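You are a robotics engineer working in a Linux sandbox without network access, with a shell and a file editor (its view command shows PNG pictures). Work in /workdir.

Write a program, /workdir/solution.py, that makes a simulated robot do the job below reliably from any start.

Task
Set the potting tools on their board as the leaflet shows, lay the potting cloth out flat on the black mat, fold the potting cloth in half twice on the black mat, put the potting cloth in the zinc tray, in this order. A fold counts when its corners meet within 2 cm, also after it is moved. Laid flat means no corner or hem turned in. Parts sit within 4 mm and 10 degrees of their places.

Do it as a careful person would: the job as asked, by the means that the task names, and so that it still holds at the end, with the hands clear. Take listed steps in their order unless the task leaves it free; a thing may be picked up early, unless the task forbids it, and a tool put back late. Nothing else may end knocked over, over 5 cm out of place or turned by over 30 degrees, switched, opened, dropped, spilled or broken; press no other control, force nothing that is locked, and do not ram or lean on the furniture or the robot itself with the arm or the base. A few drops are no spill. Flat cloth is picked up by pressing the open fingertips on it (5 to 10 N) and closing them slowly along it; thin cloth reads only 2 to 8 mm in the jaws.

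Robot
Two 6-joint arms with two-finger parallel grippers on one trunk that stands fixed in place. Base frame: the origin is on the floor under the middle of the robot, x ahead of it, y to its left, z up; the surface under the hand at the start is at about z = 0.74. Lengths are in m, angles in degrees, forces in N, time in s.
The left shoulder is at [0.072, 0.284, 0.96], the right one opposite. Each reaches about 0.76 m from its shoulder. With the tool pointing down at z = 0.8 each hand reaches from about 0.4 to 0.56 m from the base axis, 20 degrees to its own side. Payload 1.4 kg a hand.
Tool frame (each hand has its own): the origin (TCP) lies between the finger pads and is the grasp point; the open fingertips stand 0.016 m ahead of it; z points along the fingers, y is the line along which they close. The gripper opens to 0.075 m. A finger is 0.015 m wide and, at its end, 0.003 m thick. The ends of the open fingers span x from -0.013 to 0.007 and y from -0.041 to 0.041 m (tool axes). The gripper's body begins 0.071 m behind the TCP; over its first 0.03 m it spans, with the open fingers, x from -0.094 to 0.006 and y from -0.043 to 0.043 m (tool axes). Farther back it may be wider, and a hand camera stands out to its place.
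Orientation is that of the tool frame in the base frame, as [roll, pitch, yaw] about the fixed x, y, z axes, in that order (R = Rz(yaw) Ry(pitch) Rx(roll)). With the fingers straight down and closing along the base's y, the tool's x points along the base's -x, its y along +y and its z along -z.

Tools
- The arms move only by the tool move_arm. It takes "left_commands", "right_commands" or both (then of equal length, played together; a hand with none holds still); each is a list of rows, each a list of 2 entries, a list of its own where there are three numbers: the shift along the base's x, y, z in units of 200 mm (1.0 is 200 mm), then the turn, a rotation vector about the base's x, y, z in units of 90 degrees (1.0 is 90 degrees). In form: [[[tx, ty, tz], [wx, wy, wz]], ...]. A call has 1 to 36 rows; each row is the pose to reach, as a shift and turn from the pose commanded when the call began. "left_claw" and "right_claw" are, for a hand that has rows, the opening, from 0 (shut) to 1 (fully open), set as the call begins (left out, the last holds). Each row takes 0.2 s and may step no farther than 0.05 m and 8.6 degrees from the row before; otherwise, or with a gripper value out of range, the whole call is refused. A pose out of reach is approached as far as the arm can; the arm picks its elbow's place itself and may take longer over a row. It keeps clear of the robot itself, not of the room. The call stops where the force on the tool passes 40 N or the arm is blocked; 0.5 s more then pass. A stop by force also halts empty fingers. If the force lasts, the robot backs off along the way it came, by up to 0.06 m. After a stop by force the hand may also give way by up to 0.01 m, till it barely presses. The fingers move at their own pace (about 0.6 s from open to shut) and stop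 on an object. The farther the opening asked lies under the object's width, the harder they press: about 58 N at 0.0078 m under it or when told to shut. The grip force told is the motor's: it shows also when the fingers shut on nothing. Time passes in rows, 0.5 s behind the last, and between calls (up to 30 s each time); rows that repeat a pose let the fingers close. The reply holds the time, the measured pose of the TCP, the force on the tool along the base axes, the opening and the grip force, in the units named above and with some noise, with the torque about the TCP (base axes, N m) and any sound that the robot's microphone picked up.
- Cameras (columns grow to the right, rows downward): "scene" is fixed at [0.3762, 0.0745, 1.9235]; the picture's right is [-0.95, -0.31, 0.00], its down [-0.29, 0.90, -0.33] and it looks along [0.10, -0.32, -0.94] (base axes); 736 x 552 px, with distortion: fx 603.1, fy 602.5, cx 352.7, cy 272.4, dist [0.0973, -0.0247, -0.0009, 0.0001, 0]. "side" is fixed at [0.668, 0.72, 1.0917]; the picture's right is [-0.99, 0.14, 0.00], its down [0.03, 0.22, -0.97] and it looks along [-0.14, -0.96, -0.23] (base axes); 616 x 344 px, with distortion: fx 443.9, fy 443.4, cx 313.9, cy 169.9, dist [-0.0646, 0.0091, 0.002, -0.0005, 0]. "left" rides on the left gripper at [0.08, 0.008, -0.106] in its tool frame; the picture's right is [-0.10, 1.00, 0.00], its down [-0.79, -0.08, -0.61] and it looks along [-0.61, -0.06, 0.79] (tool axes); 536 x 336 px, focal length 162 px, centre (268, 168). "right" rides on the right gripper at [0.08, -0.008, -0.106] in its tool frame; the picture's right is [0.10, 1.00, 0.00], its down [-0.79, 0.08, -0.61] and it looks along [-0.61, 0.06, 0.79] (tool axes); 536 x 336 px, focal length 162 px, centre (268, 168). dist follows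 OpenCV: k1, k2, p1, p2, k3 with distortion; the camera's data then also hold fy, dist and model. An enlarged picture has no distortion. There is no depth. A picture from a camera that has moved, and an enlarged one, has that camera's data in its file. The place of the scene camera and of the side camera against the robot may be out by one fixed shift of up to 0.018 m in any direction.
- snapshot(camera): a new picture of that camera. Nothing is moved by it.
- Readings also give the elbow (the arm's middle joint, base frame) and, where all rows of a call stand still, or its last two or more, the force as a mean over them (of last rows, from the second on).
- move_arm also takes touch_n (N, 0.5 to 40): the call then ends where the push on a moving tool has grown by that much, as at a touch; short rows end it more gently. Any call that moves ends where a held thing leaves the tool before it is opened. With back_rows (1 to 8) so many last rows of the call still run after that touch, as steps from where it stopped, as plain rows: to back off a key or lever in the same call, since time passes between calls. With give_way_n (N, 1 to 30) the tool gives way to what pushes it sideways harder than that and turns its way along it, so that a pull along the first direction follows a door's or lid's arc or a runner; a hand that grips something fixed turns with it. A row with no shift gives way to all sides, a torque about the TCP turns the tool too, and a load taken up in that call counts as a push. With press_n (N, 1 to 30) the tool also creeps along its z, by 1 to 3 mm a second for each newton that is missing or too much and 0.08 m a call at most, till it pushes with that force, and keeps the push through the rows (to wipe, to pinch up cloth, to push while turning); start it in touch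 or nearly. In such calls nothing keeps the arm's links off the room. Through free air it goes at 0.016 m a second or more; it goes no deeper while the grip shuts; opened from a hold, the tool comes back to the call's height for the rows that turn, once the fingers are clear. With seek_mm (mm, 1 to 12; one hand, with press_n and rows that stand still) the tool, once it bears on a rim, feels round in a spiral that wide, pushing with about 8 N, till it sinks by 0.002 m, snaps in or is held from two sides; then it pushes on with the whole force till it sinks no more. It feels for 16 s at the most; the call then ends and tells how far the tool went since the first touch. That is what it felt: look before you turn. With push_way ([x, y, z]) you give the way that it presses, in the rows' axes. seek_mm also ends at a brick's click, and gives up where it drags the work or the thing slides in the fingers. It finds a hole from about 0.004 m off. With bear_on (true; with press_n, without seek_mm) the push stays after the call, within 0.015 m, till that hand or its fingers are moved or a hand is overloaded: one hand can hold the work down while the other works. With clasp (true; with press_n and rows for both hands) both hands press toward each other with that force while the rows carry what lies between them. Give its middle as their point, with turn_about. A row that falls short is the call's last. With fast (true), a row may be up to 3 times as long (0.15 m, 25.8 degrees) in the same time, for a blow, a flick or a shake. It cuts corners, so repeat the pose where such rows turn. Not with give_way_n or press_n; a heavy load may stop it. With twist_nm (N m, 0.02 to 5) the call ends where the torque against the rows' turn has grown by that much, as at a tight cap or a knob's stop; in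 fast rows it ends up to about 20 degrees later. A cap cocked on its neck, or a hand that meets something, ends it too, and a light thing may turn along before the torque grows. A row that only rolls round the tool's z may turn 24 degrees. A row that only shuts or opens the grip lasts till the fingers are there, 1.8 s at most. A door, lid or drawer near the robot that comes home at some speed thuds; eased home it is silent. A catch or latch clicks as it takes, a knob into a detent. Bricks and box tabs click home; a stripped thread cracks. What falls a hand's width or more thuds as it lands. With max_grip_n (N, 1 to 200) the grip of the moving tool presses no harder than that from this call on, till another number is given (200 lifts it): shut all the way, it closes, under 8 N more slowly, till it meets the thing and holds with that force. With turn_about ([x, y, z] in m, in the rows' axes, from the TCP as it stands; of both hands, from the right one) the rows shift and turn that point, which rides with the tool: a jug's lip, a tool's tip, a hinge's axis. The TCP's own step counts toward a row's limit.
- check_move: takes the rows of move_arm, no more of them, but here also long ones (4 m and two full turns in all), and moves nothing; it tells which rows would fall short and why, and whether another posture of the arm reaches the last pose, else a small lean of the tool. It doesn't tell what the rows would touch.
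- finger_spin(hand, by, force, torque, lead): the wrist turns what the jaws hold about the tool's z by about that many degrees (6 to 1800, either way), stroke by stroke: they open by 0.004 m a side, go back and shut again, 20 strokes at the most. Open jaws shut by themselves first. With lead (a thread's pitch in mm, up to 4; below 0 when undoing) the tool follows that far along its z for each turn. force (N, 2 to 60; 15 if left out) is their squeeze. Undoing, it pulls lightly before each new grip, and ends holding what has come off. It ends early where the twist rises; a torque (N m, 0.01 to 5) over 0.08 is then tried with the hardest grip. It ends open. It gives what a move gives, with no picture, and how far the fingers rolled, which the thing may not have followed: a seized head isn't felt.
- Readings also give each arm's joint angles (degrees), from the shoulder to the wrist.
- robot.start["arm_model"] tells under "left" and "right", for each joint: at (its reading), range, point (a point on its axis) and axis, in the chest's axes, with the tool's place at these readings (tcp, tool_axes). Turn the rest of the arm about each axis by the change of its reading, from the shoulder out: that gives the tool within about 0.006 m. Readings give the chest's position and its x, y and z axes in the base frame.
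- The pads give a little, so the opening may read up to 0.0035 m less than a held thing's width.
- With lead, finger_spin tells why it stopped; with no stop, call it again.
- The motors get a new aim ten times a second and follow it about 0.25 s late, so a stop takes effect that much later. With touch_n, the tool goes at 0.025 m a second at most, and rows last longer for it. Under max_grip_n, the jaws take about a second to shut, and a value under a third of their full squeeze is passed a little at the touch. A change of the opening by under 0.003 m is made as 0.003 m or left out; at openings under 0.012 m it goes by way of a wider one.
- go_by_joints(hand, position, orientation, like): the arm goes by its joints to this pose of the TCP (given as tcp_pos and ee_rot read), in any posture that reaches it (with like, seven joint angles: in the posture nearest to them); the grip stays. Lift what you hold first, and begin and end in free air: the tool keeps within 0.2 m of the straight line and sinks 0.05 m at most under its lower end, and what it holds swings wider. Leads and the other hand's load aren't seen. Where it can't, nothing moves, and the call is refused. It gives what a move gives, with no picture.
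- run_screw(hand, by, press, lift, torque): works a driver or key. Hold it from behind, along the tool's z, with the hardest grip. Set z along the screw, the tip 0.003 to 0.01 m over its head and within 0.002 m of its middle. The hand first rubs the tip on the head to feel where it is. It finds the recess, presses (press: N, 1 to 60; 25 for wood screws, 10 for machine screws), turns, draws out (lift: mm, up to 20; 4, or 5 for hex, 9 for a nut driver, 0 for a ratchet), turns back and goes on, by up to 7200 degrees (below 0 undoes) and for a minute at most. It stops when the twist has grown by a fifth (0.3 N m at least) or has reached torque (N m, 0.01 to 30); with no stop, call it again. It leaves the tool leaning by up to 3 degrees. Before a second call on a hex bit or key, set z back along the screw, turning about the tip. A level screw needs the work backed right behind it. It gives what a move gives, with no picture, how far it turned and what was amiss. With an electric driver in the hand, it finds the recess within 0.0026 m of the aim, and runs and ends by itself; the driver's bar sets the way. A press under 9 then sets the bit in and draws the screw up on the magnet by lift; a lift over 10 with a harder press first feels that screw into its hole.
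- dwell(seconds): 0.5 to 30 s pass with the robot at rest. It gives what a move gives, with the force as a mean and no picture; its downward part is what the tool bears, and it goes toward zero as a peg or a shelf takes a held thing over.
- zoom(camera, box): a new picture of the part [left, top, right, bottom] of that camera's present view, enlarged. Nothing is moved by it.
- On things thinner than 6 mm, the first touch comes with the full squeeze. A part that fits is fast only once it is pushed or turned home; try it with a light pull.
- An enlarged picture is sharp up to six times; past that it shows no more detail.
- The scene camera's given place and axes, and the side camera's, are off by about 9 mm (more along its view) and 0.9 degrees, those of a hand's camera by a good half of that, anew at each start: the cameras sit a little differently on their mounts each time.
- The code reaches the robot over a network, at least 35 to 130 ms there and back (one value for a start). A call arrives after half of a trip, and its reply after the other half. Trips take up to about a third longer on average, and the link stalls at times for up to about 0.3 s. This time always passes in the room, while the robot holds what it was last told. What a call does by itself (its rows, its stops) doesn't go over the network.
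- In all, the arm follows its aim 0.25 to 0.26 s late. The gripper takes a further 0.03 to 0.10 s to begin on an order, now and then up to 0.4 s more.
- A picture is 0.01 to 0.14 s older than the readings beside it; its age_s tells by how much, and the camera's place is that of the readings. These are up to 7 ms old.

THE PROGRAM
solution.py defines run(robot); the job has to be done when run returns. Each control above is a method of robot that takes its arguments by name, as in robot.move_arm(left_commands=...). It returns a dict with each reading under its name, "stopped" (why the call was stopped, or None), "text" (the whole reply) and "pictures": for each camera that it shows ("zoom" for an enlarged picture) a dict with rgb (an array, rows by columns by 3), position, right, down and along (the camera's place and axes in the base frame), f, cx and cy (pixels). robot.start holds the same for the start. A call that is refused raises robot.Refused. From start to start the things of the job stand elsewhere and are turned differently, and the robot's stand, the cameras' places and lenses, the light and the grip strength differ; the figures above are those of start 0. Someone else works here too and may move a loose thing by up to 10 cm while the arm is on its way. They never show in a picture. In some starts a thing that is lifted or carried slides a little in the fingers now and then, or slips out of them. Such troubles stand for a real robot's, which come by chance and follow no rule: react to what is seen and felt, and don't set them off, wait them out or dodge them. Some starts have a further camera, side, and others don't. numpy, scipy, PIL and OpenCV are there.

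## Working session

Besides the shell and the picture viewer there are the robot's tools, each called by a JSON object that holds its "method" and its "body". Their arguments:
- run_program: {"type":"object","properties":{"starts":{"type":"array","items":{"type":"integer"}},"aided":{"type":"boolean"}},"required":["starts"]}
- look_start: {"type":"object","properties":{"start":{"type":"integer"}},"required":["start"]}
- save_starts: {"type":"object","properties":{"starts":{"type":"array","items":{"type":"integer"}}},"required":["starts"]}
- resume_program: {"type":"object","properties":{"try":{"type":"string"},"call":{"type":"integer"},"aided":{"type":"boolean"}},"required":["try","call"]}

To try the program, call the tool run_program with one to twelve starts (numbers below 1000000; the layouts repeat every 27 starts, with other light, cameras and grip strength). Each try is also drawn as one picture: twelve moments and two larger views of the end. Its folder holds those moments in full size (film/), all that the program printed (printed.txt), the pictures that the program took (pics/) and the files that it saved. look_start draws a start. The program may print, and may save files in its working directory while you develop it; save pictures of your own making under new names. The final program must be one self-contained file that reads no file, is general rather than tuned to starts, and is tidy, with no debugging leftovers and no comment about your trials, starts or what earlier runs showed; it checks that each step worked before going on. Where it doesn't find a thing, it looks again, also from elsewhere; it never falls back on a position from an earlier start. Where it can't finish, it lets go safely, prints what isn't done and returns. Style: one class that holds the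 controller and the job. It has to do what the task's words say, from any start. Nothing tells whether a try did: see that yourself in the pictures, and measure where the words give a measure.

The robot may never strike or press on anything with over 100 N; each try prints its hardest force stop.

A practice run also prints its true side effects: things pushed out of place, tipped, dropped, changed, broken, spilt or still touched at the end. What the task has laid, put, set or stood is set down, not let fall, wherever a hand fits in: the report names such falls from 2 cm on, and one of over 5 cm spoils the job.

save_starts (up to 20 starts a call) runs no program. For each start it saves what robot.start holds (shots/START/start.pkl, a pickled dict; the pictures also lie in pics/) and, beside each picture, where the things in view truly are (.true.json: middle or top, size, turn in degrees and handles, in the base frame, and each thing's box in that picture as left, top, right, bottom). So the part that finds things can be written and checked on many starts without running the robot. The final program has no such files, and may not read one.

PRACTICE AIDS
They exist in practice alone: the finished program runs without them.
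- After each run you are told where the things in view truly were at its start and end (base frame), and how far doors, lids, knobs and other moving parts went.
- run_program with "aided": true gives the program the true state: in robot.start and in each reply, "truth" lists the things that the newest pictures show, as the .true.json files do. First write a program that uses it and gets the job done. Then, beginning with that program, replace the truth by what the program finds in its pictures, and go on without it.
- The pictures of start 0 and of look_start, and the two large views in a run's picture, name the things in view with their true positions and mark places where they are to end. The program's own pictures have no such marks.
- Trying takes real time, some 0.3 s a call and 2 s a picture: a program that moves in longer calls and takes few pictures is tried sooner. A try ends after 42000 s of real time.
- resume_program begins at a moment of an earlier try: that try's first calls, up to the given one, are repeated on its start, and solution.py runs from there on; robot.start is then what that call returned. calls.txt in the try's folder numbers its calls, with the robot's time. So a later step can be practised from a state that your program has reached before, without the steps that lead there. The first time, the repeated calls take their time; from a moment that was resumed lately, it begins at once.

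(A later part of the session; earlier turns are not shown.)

View /workdir/tmp/m.png

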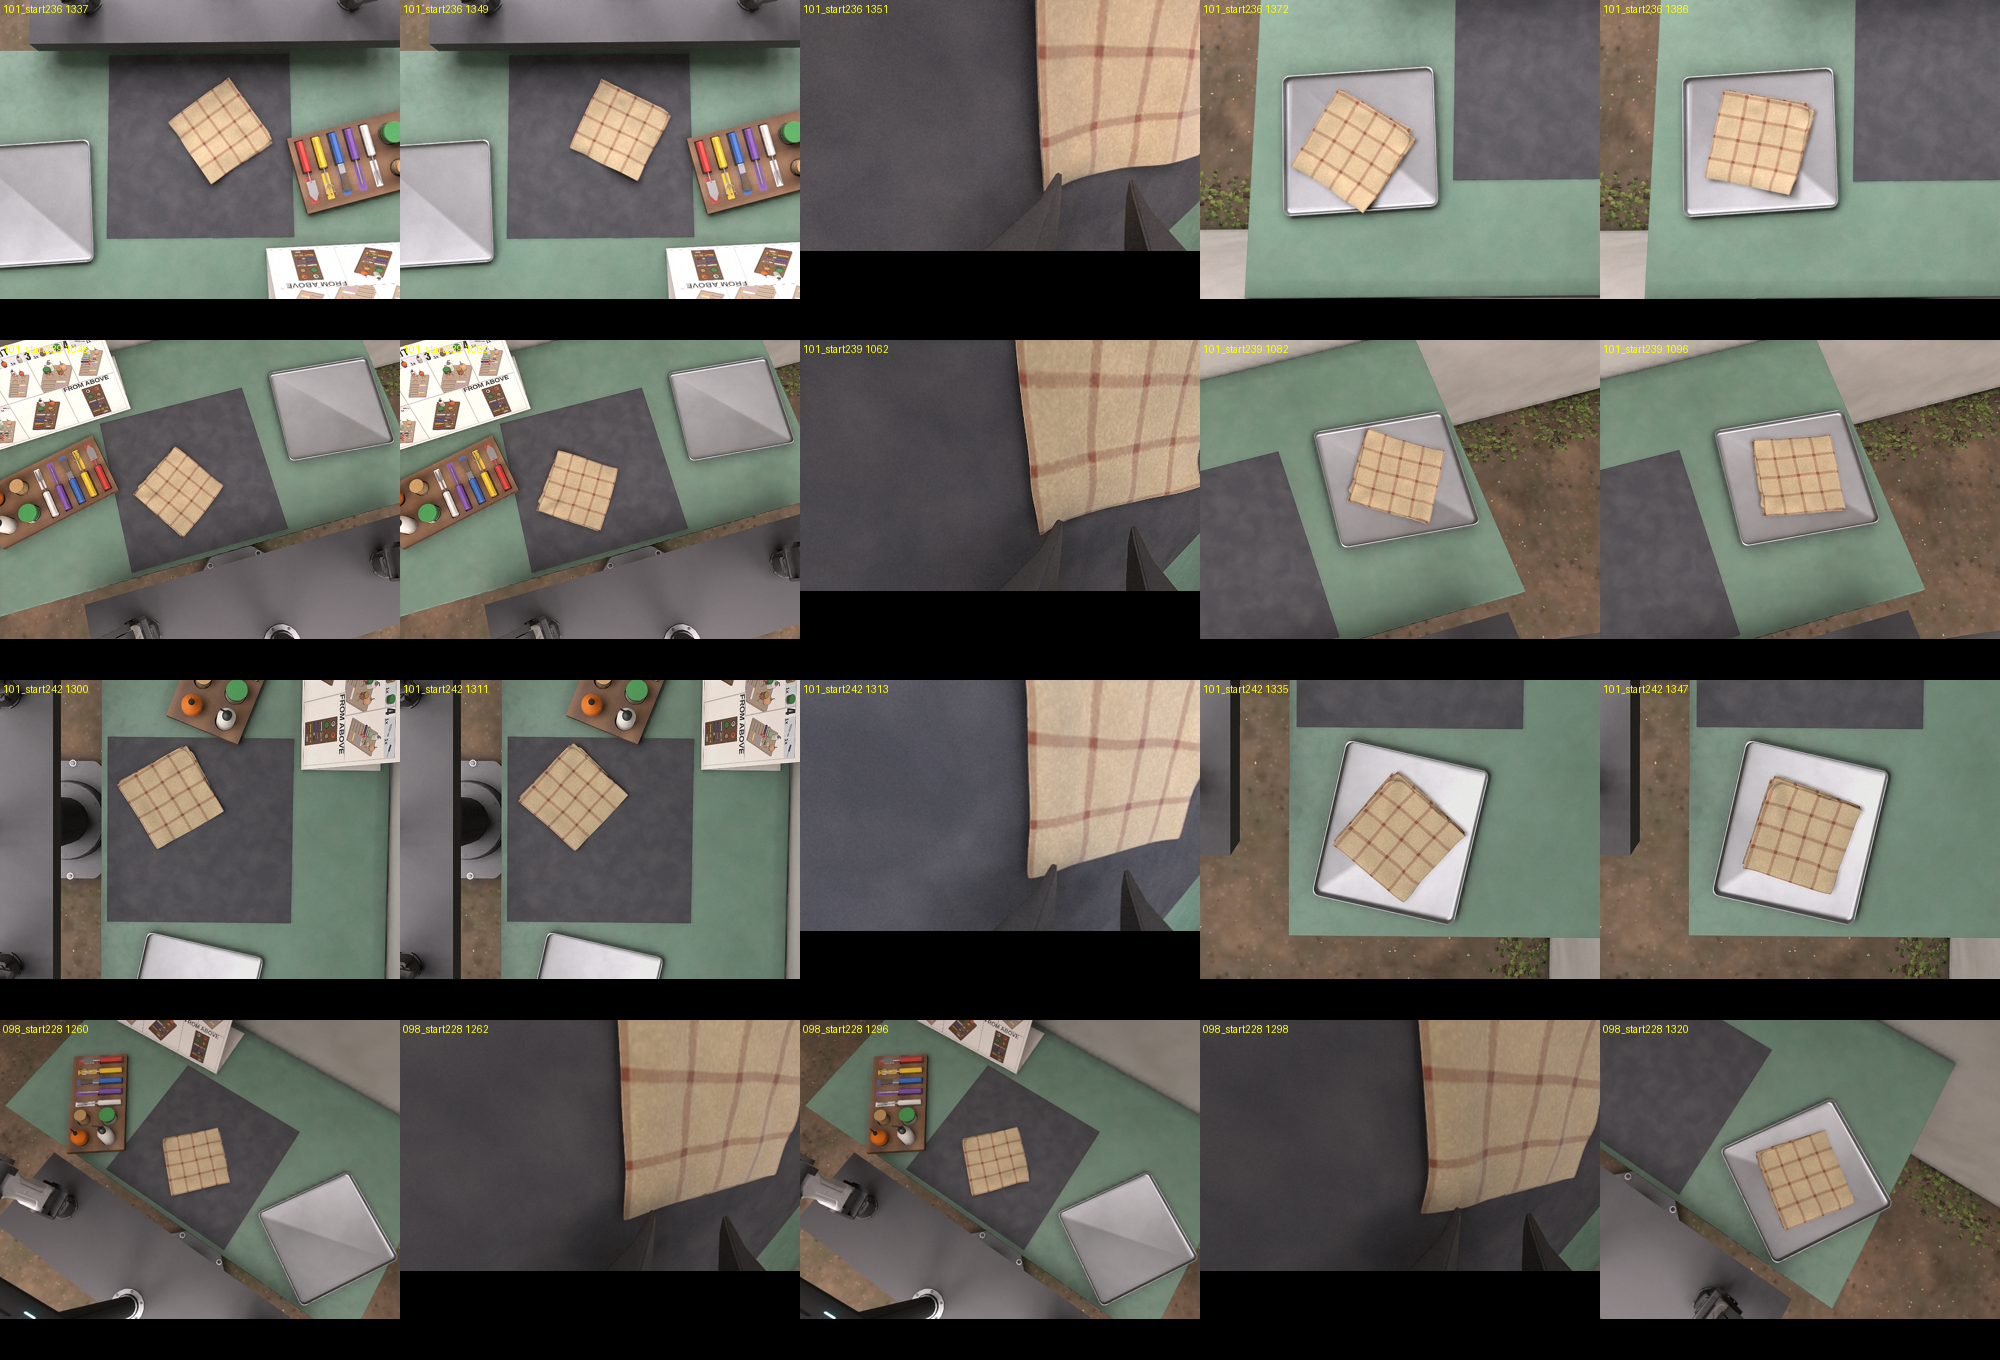

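```bash
cd /workdir && cat > t183.py <<'E'
exec(open('dev.py').read())
from PIL import ImageDraw
ds=sorted(glob.glob('runs/101*')+glob.glob('runs/098*'));ims=[]
for d in ds:
    if 'job is done' not in open(d+'/printed.txt').read(): continue
    fs=sorted([(int(f.split('/')[-1].split('_')[0]),f) for f in glob.glob(d+'/pics/*zoom.png')])
    f=fs[-1][1];c=load(f);G=colour_gain(load(d+'/pics/000_scene.png').rgb)
    r=c.rgb.astype(float);m=((r[...,0]>1.2*r[...,2])&(r[...,1]>120)&(r[...,0]>r[...,1])).astype(np.uint8);m=cv2.morphologyEx(m,cv2.MORPH_CLOSE,np.ones((5,5)));m=cv2.morphologyEx(m,cv2.MORPH_OPEN,np.ones((15,15)))
    n,l,st,ce=cv2.connectedComponentsWithStats(m);k=1+np.argmin(np.linalg.norm(ce[1:]-np.array(r.shape[1::-1])/2,axis=1));x,y=ce[k];s=st[k,4]**.5*.78
    p=Image.fromarray(c.rgb).resize((390,390),Image.BICUBIC,box=(max(x-s,0),max(y-s,0),x+s,y+s));ImageDraw.Draw(p).text((3,3),d[-3:]+' %d %s'%(s,r.shape[:2]),fill=(255,0,0));ims.append(p)
im=Image.new('RGB',(390*5,390*((len(ims)+4)//5)))
for i,p in enumerate(ims): im.paste(p,(390*(i%5),390*(i//5)))
im.save('tmp/m.png')
E
python t183.py; grep -n "def iron" -A28 src/p_cloth.py | grep -v '# DEV$'; grep -n "def lay_flat" -B75 -A40 src/p_cloth.py | grep -v '# DEV$' | cut -d- -f2- 
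```

```text
459:    def iron_corner(self, state, k):
460-        """Sweeps a fingertip outward under a corner that is turned in on top, and presses that flat; tells whether a hand could."""
461-        out = unit(state.corners[k] - state.middle)
462-        point, back = state.corners[k] - out * (0.007 + WIDE_GAP / 2), pose(p=lift_to(-out * max(0.065, 2 * state.missing[k] + 0.005), 0.0))
463-        options = {h: self.pinch_options(h, point, heading(out), WIDE_GAP, 0.5, [back]) for h in HANDS}
464-        hand = min(HANDS, key=lambda h: options[h][1].min())
465-        T = options[hand][0][options[hand][1].argmin()]
466-        T = shifted(T, (lift_to(out, 0.0) - T[:3, 1] * np.sign(T[:2, 1] @ out)) * WIDE_GAP / 2)
468-        if options[hand][1].min() >= 50 or self.travel(hand, shifted(back @ T, 0.05 * UP), WIDE_GAP):
469-            return False
470-        for goal, step in ((shifted(back @ T, 0.006 * UP), 0.02), (shifted(T, 0.005 * UP), 0.012)):
471-            self.follow({hand: [shifted(goal, 0.0015 * UP)]}, step)
472-            self.settle(hand, goal, 0.002, 2)
473-        self.follow({hand: [shifted(T, 0.001 * UP)]}, 0.006, free=False)
474-        self.press({hand: T}, WIDE_GAP, PINCH_FORCE)
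475-        self.let_go([hand], WIDE_GAP)
476-        return True
477-
478-    def smooth(self, trailing, strokes):
479-        """Strokes the cloth outward until it lies square on the mat, or gets no better.
480-
481-        Gives the last view of it, its state, and whether a side had to be unrolled."""
482-        worn, ironed, unironed, whole, least, pulls = np.zeros(4), np.zeros(4), np.zeros(4), np.zeros(4, bool), [], 0
483-        for count in range(strokes + 1):
484-            view = self.cloth_in_sight()
485-            state = view and squareness(view, heading(self.mat[:, 0]), whole, unironed)
486-            if not state or not state.outspread or count == strokes:
487-                break
        edge, hem = a + (b - a) * (0.2 + 0.6 * shorts[1] / shorts.sum()), np.linspace(a, b, 20)
        ways = sorted((direction(heading(out) + off) for off in (0.0, 0.25, -0.25)),
                      key=lambda way: self.footprint_costs(ground, (a + b) / 2 - HALF_SIDE * out + run * way, out, (HALF_SIDE,) * 2) - 3 * way @ out)
        strokes = [(edge - inset * out, part * run * way) for part in (1.0, 0.75) for inset in (0.035, 0.06, 0.09, 0.12) for way in ways
                   if map_value(ground, ground.free, hem + (part * run - 0.01) * way).min() > 0]
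        return any(map_value(ground, ground.room, point + by) > 0.035 and self.draw_cloth(point, by, gap=WIDE_GAP) for point, by in strokes)

    def draw_corner(self, state, goal, worn):
        """Strokes the corner outward that most needs it, and has been least worn by strokes; gives the wear after that."""
        out = np.array([unit(c - goal.mean(0)) for c in goal])
        hidden = np.maximum(state.missing, np.maximum(state.notches, np.roll(state.notches, 1)))
        short = np.maximum(state.short, 0)
        need = (np.roll(hidden, 2) + 0.5 * hidden + 0.4 * np.maximum(state.slack, 0) + 0.3 * (short + np.roll(short, 1))
                + 0.5 * ((goal - state.corners) * out).sum(1))
        for k in np.argsort(-(need + 0.01) * 0.45 ** worn[state.ranks]):
            by = goal[k] - state.corners[k] + out[k] * min(0.008 + 1.5 * hidden[k - 2], 0.05)
            outward = float(np.clip(by @ out[k], 0.016, 0.08))
            by = outward * out[k] + np.clip(by @ across(out[k]), -outward, outward) * across(out[k])
            point = state.corners[k] - out[k] * (0.036 + state.missing[k])
            if (state.missing[k] < 0.008 or k == state.missing.argmin()) and self.draw_cloth(point, by):
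                return 0.7 * worn + (np.arange(4) == state.ranks[k])
        return worn

    def iron_corner(self, state, k):
        """Sweeps a fingertip outward under a corner that is turned in on top, and presses that flat; tells whether a hand could."""
        out = unit(state.corners[k] - state.middle)
        point, back = state.corners[k] - out * (0.007 + WIDE_GAP / 2), pose(p=lift_to(-out * max(0.065, 2 * state.missing[k] + 0.005), 0.0))
        options = {h: self.pinch_options(h, point, heading(out), WIDE_GAP, 0.5, [back]) for h in HANDS}
        hand = min(HANDS, key=lambda h: options[h][1].min())
        T = options[hand][0][options[hand][1].argmin()]
        T = shifted(T, (lift_to(out, 0.0) - T[:3, 1] * np.sign(T[:2, 1] @ out)) * WIDE_GAP / 2)
        if options[hand][1].min() >= 50 or self.travel(hand, shifted(back @ T, 0.05 * UP), WIDE_GAP):
            return False
        for goal, step in ((shifted(back @ T, 0.006 * UP), 0.02), (shifted(T, 0.005 * UP), 0.012)):
            self.follow({hand: [shifted(goal, 0.0015 * UP)]}, step)
            self.settle(hand, goal, 0.002, 2)
        self.follow({hand: [shifted(T, 0.001 * UP)]}, 0.006, free=False)
        self.press({hand: T}, WIDE_GAP, PINCH_FORCE)
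        self.let_go([hand], WIDE_GAP)
        return True

    def smooth(self, trailing, strokes):
        """Strokes the cloth outward until it lies square on the mat, or gets no better.

        Gives the last view of it, its state, and whether a side had to be unrolled."""
        worn, ironed, unironed, whole, least, pulls = np.zeros(4), np.zeros(4), np.zeros(4), np.zeros(4, bool), [], 0
        for count in range(strokes + 1):
            view = self.cloth_in_sight()
            state = view and squareness(view, heading(self.mat[:, 0]), whole, unironed)
            if not state or not state.outspread or count == strokes:
                break
            whole[state.ranks] = state.missing < FLAT_FLAW
            goal, rolled = self.best_square(state.corners), rolled_side(view, state, trailing)
            astray = np.linalg.norm(goal - state.corners, axis=1).max()
            least.append(min(least[-1:] + [max(state.flaw, 0.3 * astray)]))
            if state.flaw < FLAT_FLAW + 0.0002 * count and astray < 0.018 + 0.003 * count and self.first_grips(view):
                break
            if rolled and pulls < 4 and self.unroll(state, *rolled):
                pulls, trailing = pulls + 1, unit(state.corners[rolled[0]] - state.corners[rolled[0] - 1])
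            elif state.short.max() > 0.05 or (count > 4 and least[-1] > 0.85 * least[-6] and state.flaw > 1.4 * FLAT_FLAW):
                break
            else:
                turned_in = state.missing * (np.roll(worn[state.ranks], 2) + ironed[state.ranks] + (count > 5) > 0.4) * (state.short.max() < 0.025)
                k = turned_in.argmax()
                if turned_in[k] > 2 * FLAT_FLAW and ironed[state.ranks[k]] > 1:
                    break
                if turned_in[k] > FLAT_FLAW and ironed[state.ranks[k]] < 2 and self.iron_corner(state, k):
                    ironed[state.ranks[k]] += 1
                    unironed[state.ranks[k]] = max(unironed[state.ranks[k]], turned_in[k])
                else:
                    worn = self.draw_corner(state, goal, worn)
        return view, state, pulls > 0

511:    def lay_flat(self):
        """Lays the cloth out until it lies flat on the mat; gives the view of it, or None.

        A corner or hem that stays turned under can only be ironed out from above, so the cloth is then turned over."""
        rng, trailing, self.heap = np.random.default_rng(int(self.reading["clock"])), np.zeros(2), []
        stalled, widest, turns, tucked, overturn = 0, 0.0, 0, 0, False
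        while self.reading["clock"] < PATIENCE:
            view, state, pulled = self.smooth(trailing, 0 if overturn else 20)
            if view is None:
                break
            overhang = distance_to(solid(self.mat, (*MAT_HALF, 0.1)), lift_to(state.corners, MAT_Z)).max()
            if state.outspread and state.flaw < FLAT_FLAW * min(1.4 + 0.3 * turns, 2.3) and overhang < 0.04 and self.first_grips(view):
                return view
            tucked = 0 if overturn else tucked + (pulled and view.share > 0.6)
            overturn = tucked > 1 or (not overturn and view.share > 0.93 and state.missing.max() > max(1.4 * FLAT_FLAW, state.short.max()))
            changed = stalled == 5 or not widest - 0.25 < view.share < min(widest + 0.04, 0.9)
            stalled, widest = (0, view.share) if changed else (stalled + 1, widest)
            for fetching in (3, 8, 50):
                grips = self.choose_grips(view, trailing, rng, 0.03 + 0.07 * stalled, fetching, stalled < 5 or view.share > 0.68)
                if grips and not self.fetch_edge(grips):
                    trailing, turns = self.spread_once(view, grips, overturn), turns + overturn
                    break
                view = self.cloth_in_sight() or view
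        return None
```

View /workdir/tmp/m.png

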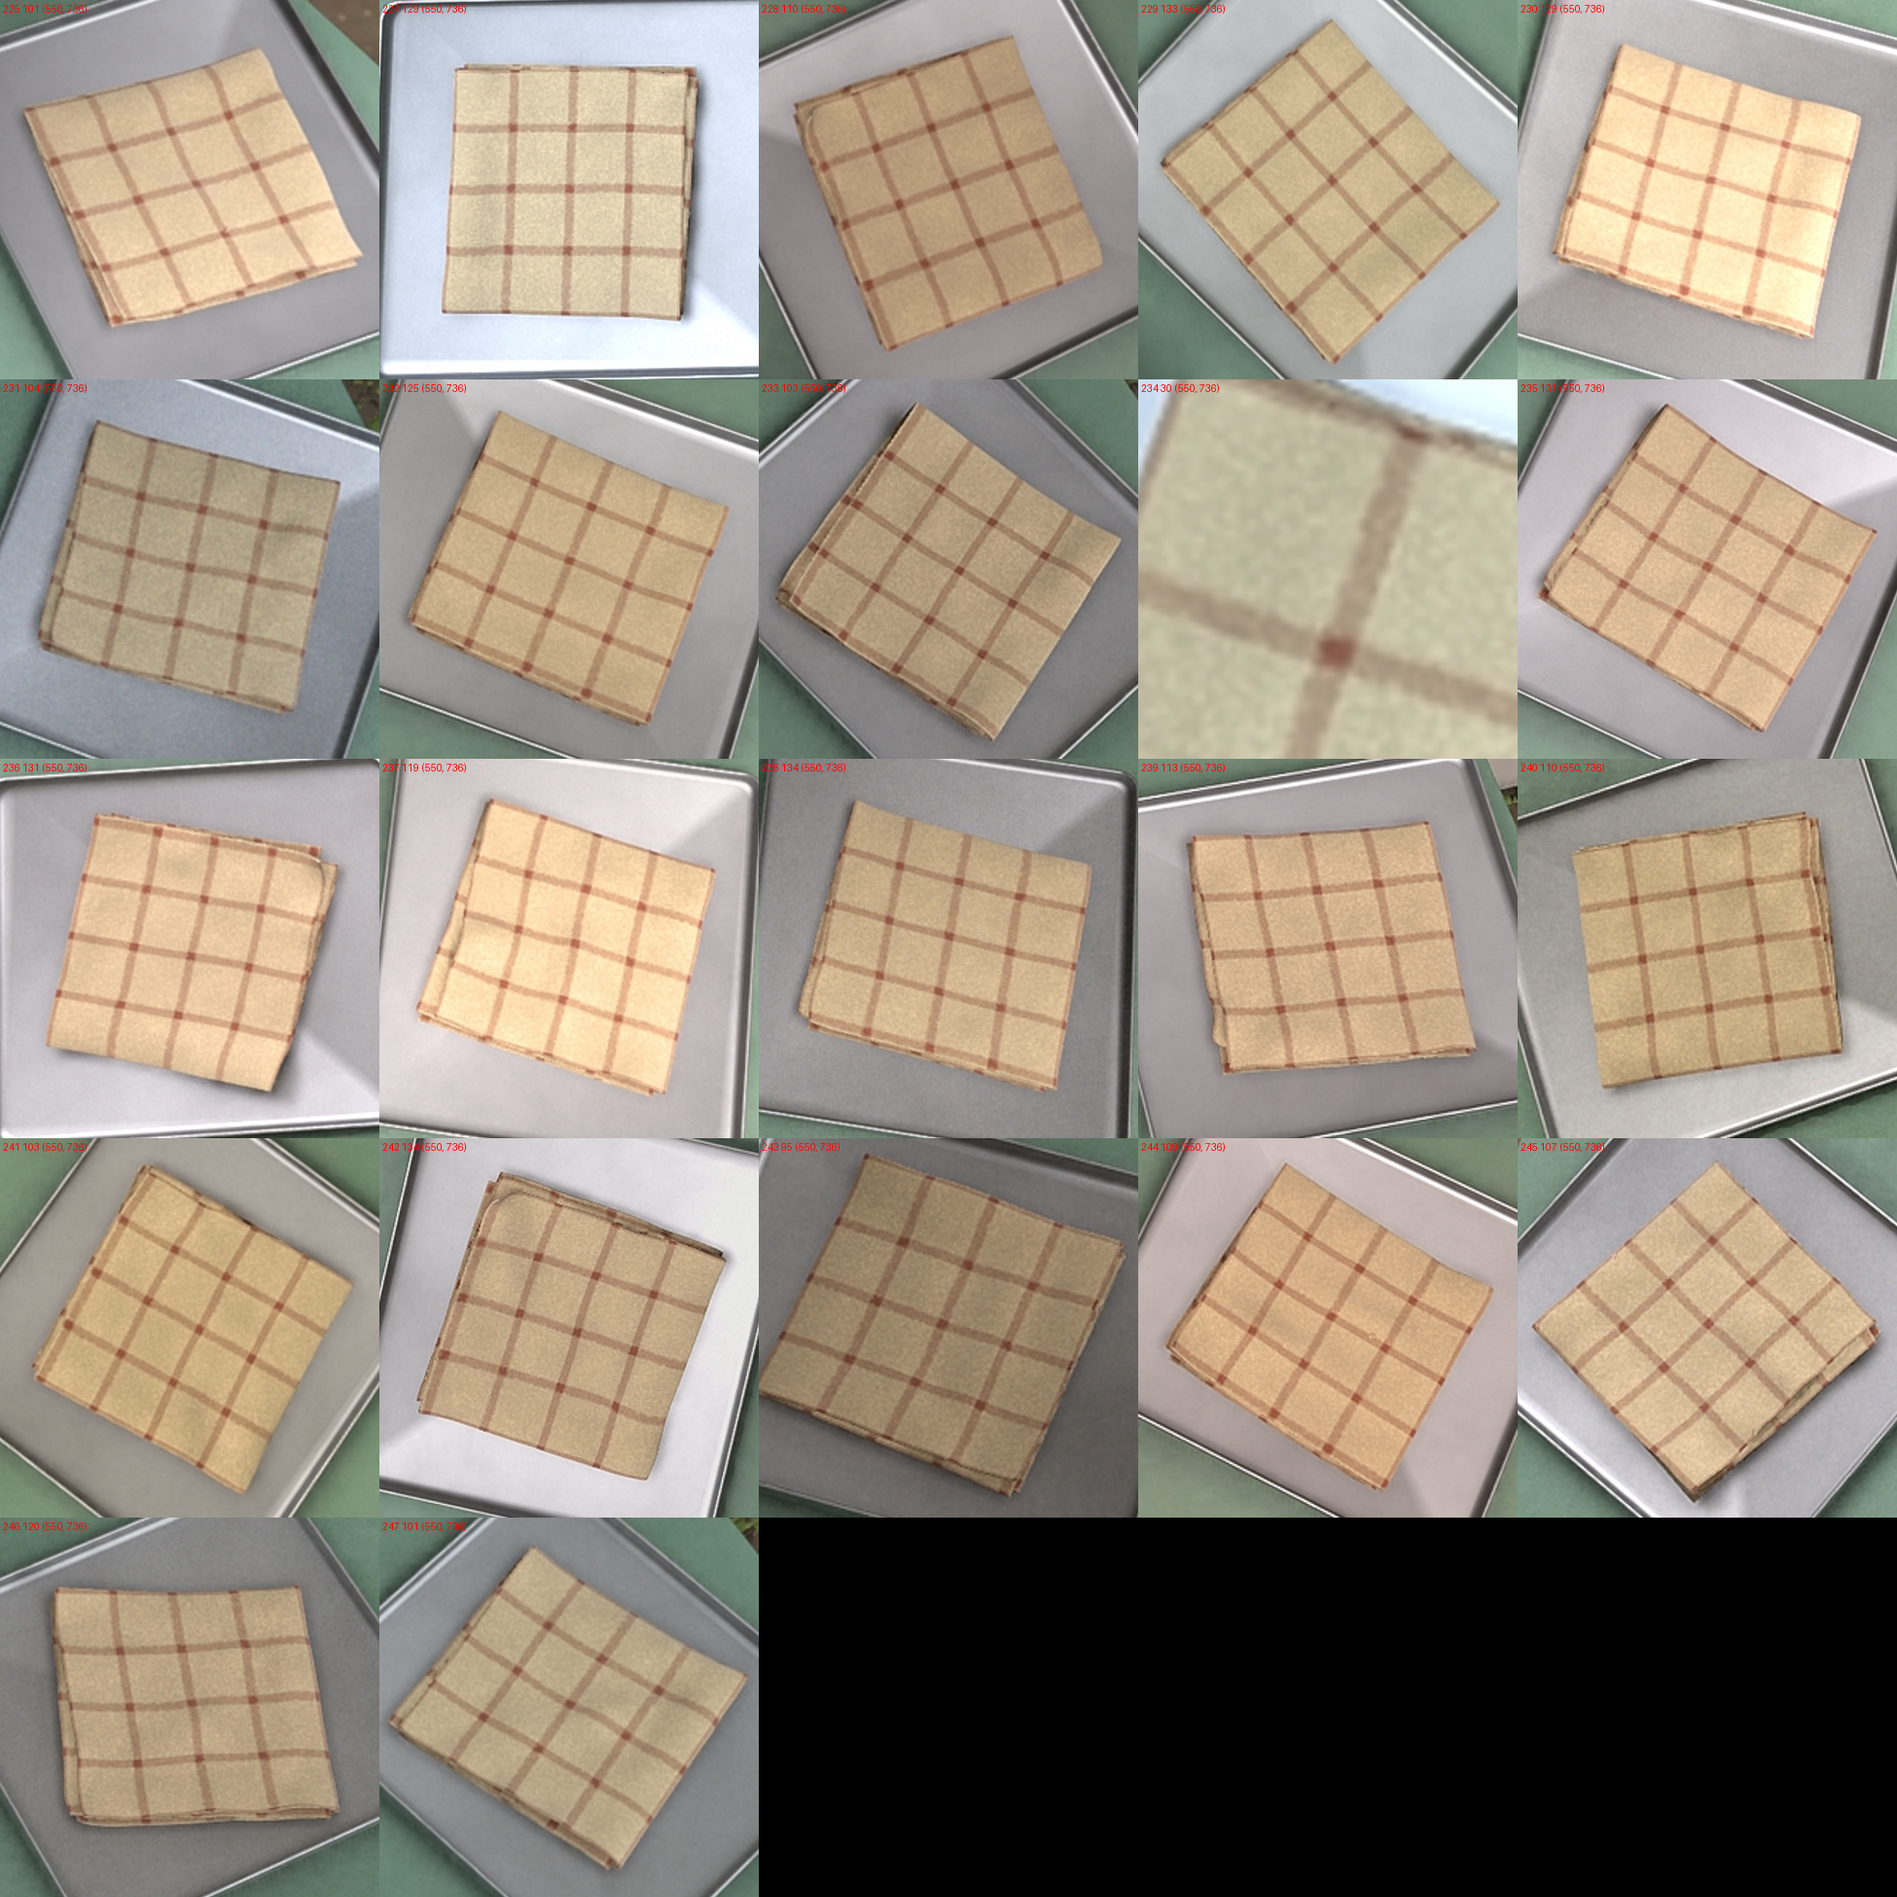

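```bash
cd /workdir && cat > pz2.py <<'E'
import sys,glob
from PIL import Image,ImageDraw
n,m,cols,w=map(int,sys.argv[1:5]);ds=sys.argv[5:]
h=int(w*.75);R=(n-m+cols-1)//cols;im=Image.new('RGB',(w*cols,h*R*len(ds)))
for r,d in enumerate(ds):
    fs=sorted([(int(f.split('/')[-1].split('_')[0]),f) for f in glob.glob('runs/'+d+'/pics/*zoom.png')])[-n:-m]
    for i,(k,f) in enumerate(fs):
        p=Image.open(f).convert('RGB');p.thumbnail((w,h));ImageDraw.Draw(p).text((3,3),d[-3:]+' '+str(k),fill=(255,255,0));im.paste(p,(w*(i%cols),h*(r*R+i//cols)))
im.save('tmp/m.png')
E
python pz2.py 29 5 8 245 101_start236 101_start242 101_start239
```

```text
(no output)
```

View /workdir/tmp/m.png

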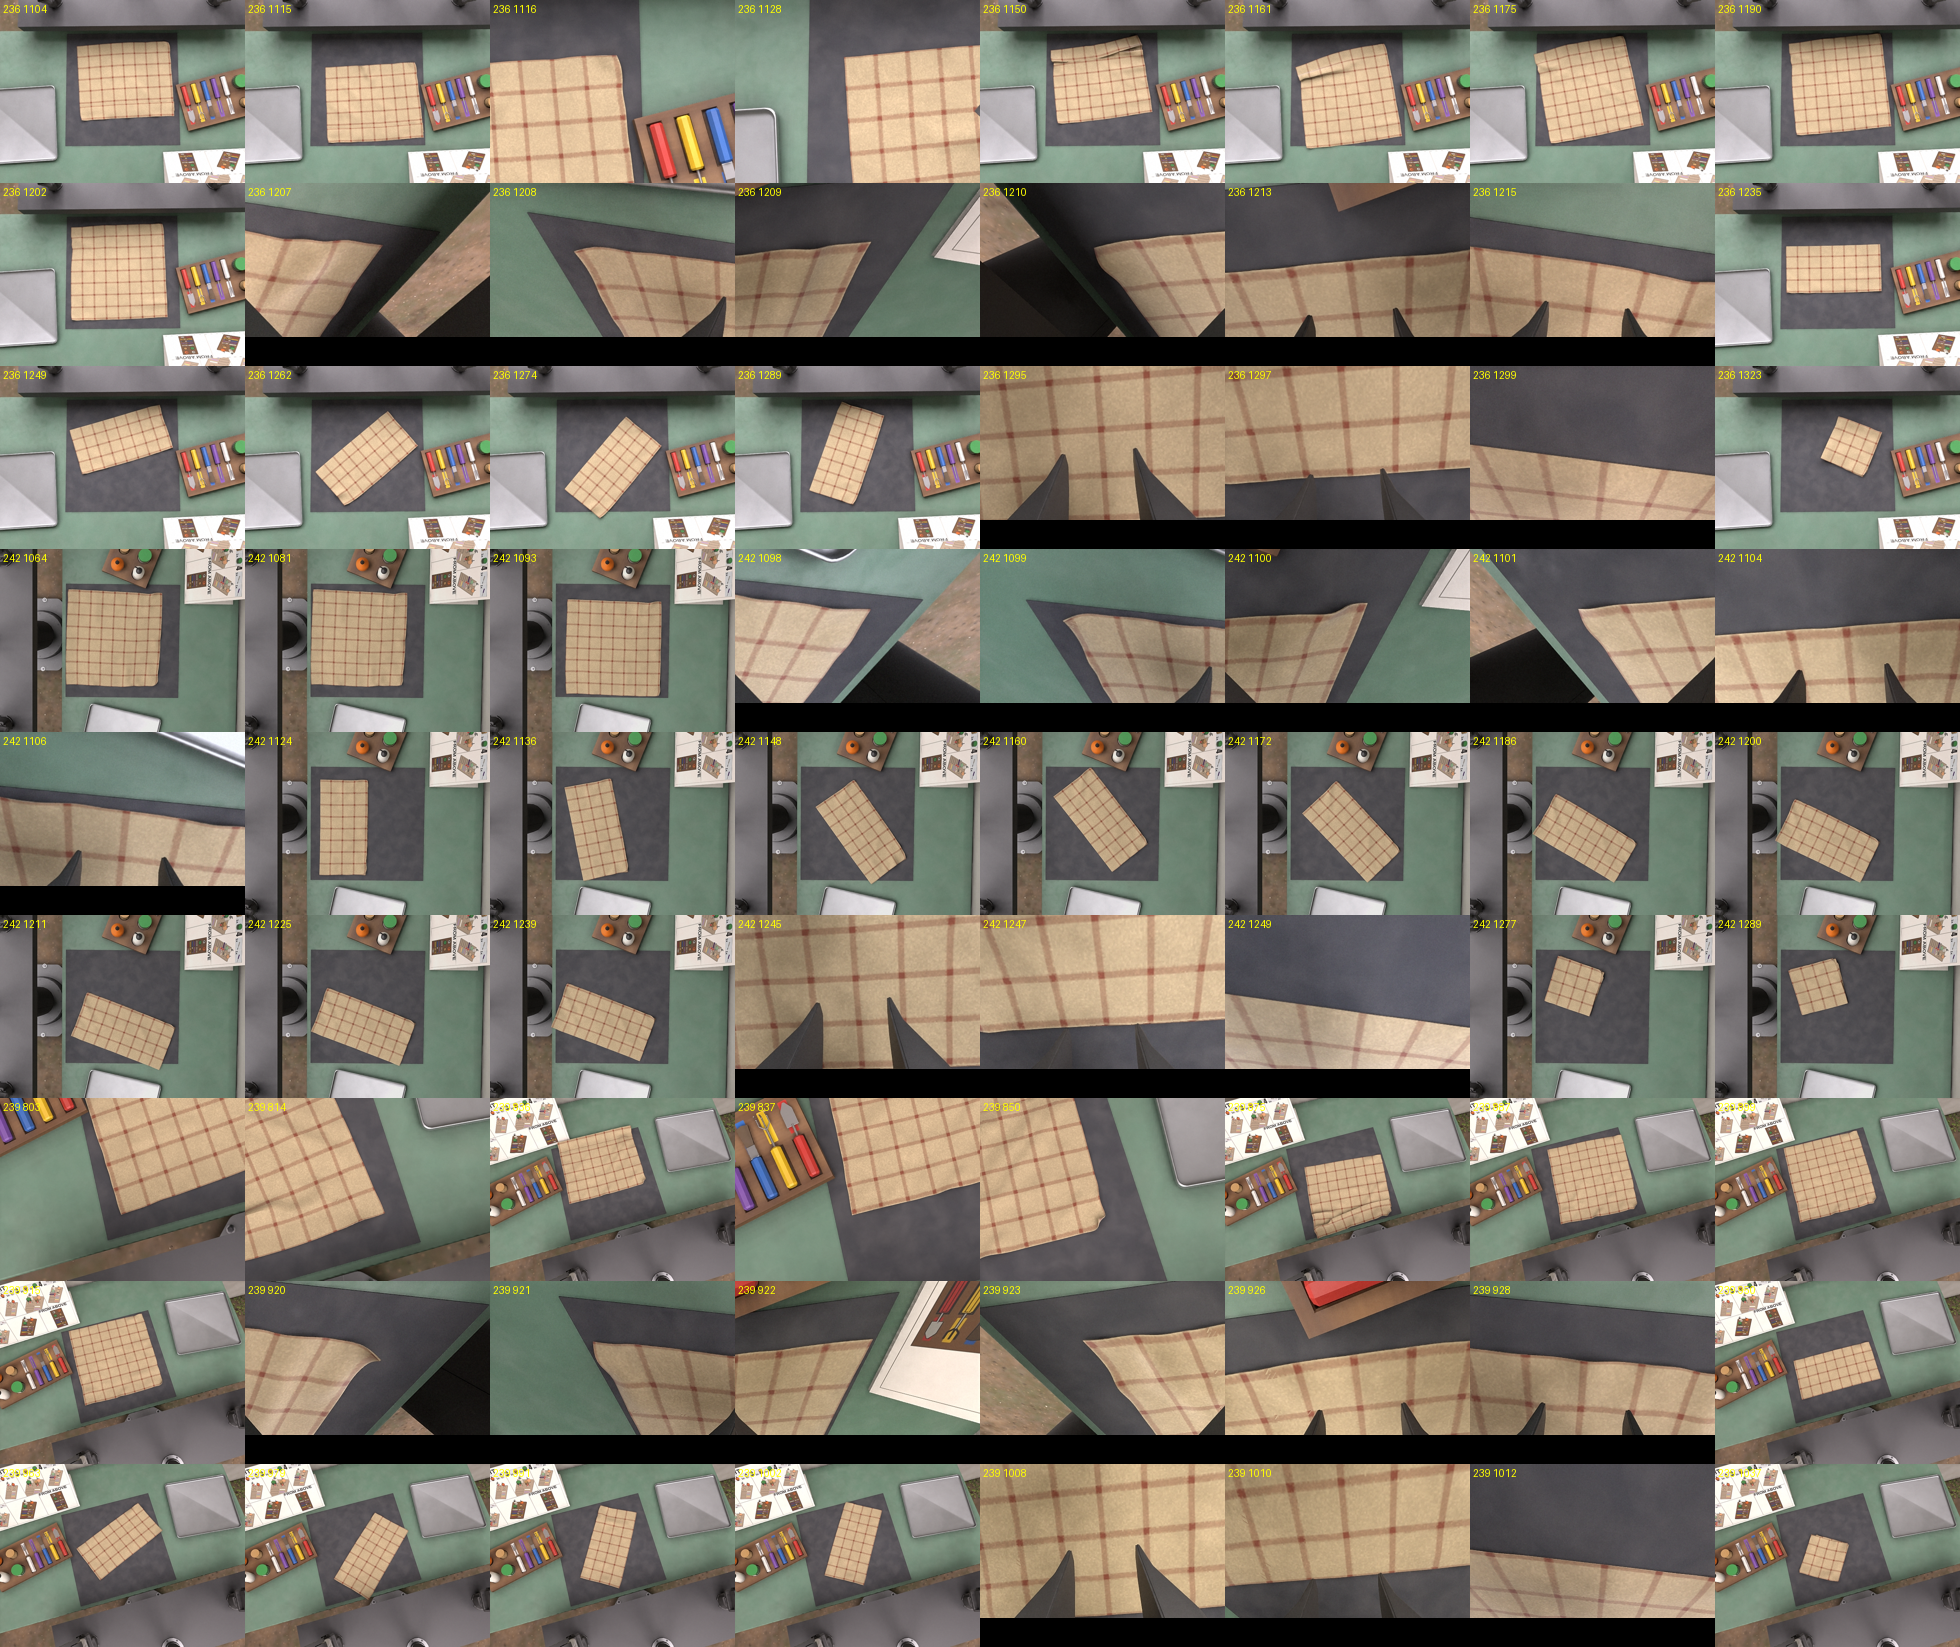

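```bash
cd /workdir && cat > t184.py <<'E'
exec(open('dev.py').read())
from PIL import ImageDraw
import re
ims=[]
for d,a,b in eval(sys.argv[1]):
    d=glob.glob('runs/'+d)[0]
    fs=sorted([(int(f.split('/')[-1].split('_')[0]),f) for f in glob.glob(d+'/pics/*zoom.png')])
    for k,f in fs:
        if not a<=k<=b: continue
        c=load(f)
        if c.T[2,3]<1.4: continue
        r=c.rgb.astype(float);m=((r[...,0]>1.2*r[...,2])&(r[...,1]>110)&(r[...,0]>r[...,1])).astype(np.uint8);m=cv2.morphologyEx(m,cv2.MORPH_CLOSE,np.ones((5,5)));m=cv2.morphologyEx(m,cv2.MORPH_OPEN,np.ones((35,35)))
        n,l,st,ce=cv2.connectedComponentsWithStats(m);j=1+np.argmax(st[1:,4]);x,y=ce[j];s=max(st[j,2:4])*.55+18
        p=Image.fromarray(c.rgb).crop((int(x-s),int(y-s),int(x+s),int(y+s))).resize((480,480),Image.BICUBIC);ImageDraw.Draw(p).text((3,3),d[-3:]+' %d'%k,fill=(255,0,0));ims.append(p)
im=Image.new('RGB',(480*4,480*((len(ims)+3)//4)))
for i,p in enumerate(ims): im.paste(p,(480*(i%4),480*(i//4)))
im.save('tmp/m.png')
E
python t184.py "[('101*236',1235,1323),('101*242',1124,1172)]"; grep -n "def draw_cloth" -A32 src/p_cloth.py | grep -v '# DEV$'; grep -n "^def strip_pulls" -A22 src/e_cloth_vision.py; ls runs/098_start228/pics | grep zoom.png | sort -n | tail -24 | tr '\n' ' '
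```

```text
420:    def draw_cloth(self, point, by, swing=0.0, gap=STROKE_GAP, height=MAT_Z):
421-        """Strokes the cloth from a point by a shift and a turn, with the hand that is best for it; tells whether one could."""
422-        options, moves = [], [flat_pose(*point + s * by, 0.0, s * swing) @ pose(p=-lift_to(point, 0.0)) for s in (0.5, 1.0)]
423-        for hand, off in itertools.product(HANDS, (0.0, 0.4, -0.4, 0.8, -0.8, 1.2, -1.2)):
424-            T, cost = self.pinch_options(hand, point, heading(point - SHOULDER[hand][:2]) + math.pi / 2 + off, gap, 0.0, moves, height)
425-            _, room = self.pose_quality(hand, np.array(moves) @ T[cost.argmin()], gap, ("table", OTHER[hand]))
426-            options.append((cost.min() + 0.1 * abs(off) + norm(point - SHOULDER[hand][:2]) + 50 * (room.min() < 0.006), hand, T[cost.argmin()]))
427-        cost, hand, T = min(options, key=lambda o: o[0])
428-        if cost < 50:
429-            self.stroke(hand, T, by, gap, swing)
430-        return cost < 50
431-
432-    def unroll(self, state, side, hemmed):
433-        """Draws the cloth away from a side that is pleated, or rolled under if its hem does not show; tells whether a hand could."""
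434-        a, b, shorts = state.corners[side - 2], state.corners[side - 1], np.maximum(state.short[[side - 3, side - 1]], 0.006)
435-        ground, out, run = self.ground_costs(), across(unit(a - b)), min((0.015 if hemmed else 0.045) + 1.1 * shorts.max(), 0.135)
436-        edge, hem = a + (b - a) * (0.2 + 0.6 * shorts[1] / shorts.sum()), np.linspace(a, b, 20)
437-        ways = sorted((direction(heading(out) + off) for off in (0.0, 0.25, -0.25)),
438-                      key=lambda way: self.footprint_costs(ground, (a + b) / 2 - HALF_SIDE * out + run * way, out, (HALF_SIDE,) * 2) - 3 * way @ out)
439-        strokes = [(edge - inset * out, part * run * way) for part in (1.0, 0.75) for inset in (0.035, 0.06, 0.09, 0.12) for way in ways
440-                   if map_value(ground, ground.free, hem + (part * run - 0.01) * way).min() > 0]
441-        return any(map_value(ground, ground.room, point + by) > 0.035 and self.draw_cloth(point, by, gap=WIDE_GAP) for point, by in strokes)
442-
443-    def draw_corner(self, state, goal, worn):
444-        """Strokes the corner outward that most needs it, and has been least worn by strokes; gives the wear after that."""
445-        out = np.array([unit(c - goal.mean(0)) for c in goal])
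446-        hidden = np.maximum(state.missing, np.maximum(state.notches, np.roll(state.notches, 1)))
447-        short = np.maximum(state.short, 0)
448-        need = (np.roll(hidden, 2) + 0.5 * hidden + 0.4 * np.maximum(state.slack, 0) + 0.3 * (short + np.roll(short, 1))
449-                + 0.5 * ((goal - state.corners) * out).sum(1))
450-        for k in np.argsort(-(need + 0.01) * 0.45 ** worn[state.ranks]):
451-            by = goal[k] - state.corners[k] + out[k] * min(0.008 + 1.5 * hidden[k - 2], 0.05)
452-            outward = float(np.clip(by @ out[k], 0.016, 0.08))
240:def strip_pulls(states):
241-    """For states (x, y, facing) of the strip: where the strokes by which it is steered begin and end, and the states that they lead to."""
242-    pulls = []
243-    for *signs, angle, run in itertools.product((1, -1), (1, -1), np.radians(range(-10, 91, 20)), (0.03, 0.06, 0.095, 0.13)):
244-        point, by = np.multiply(signs, [HALF_SIDE / 2 - 0.028, HALF_SIDE - 0.028]), run * direction(angle) * signs
245-        pulls.append([[*point, 0], [*point + by, 0], towed(point, by)])
246-    T = np.array([flat_pose(*state, state[2]) for state in states])
247-    return [placed(T, points) for points in np.swapaxes(pulls, 0, 1)]
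248-
249-
250-def turned(ways, angle):
251-    return [direction(heading(way) + angle) for way in ways]
252-
253-
254-def top_shortfall(view, corners, k):
255-    """How far the uppermost layer of folded cloth ends short of a corner of the outline, as its stripes show, along each side."""
256-    u, v = (unit(corners[k - i] - corners[k]) for i in (1, 3))
257-    ticks = 0.028 + np.linspace(0, 2 * STRIPE_PERIOD, 60, endpoint=False)
258-    red = np.minimum(plan_sample(view, view.red, corners[k] + ticks[:, None, None] * u + ticks[:, None] * v), 0.25)
259-    phases = np.angle(np.array([red.mean(1), red.mean(0)]) @ np.exp(2j * math.pi * ticks / STRIPE_PERIOD))
260-    return (phases / (2 * math.pi) * STRIPE_PERIOD + 0.008) % STRIPE_PERIOD - 0.008
261-
262-
1097_zoom.png 1113_zoom.png 1125_zoom.png 1129_zoom.png 1130_zoom.png 1131_zoom.png 1132_zoom.png 1135_zoom.png 1137_zoom.png 1154_zoom.png 1166_zoom.png 1180_zoom.png 1193_zoom.png 1199_zoom.png 1201_zoom.png 1203_zoom.png 1227_zoom.png 1238_zoom.png 1249_zoom.png 1260_zoom.png 1262_zoom.png 1296_zoom.png 1298_zoom.png 1320_zoom.png 
```

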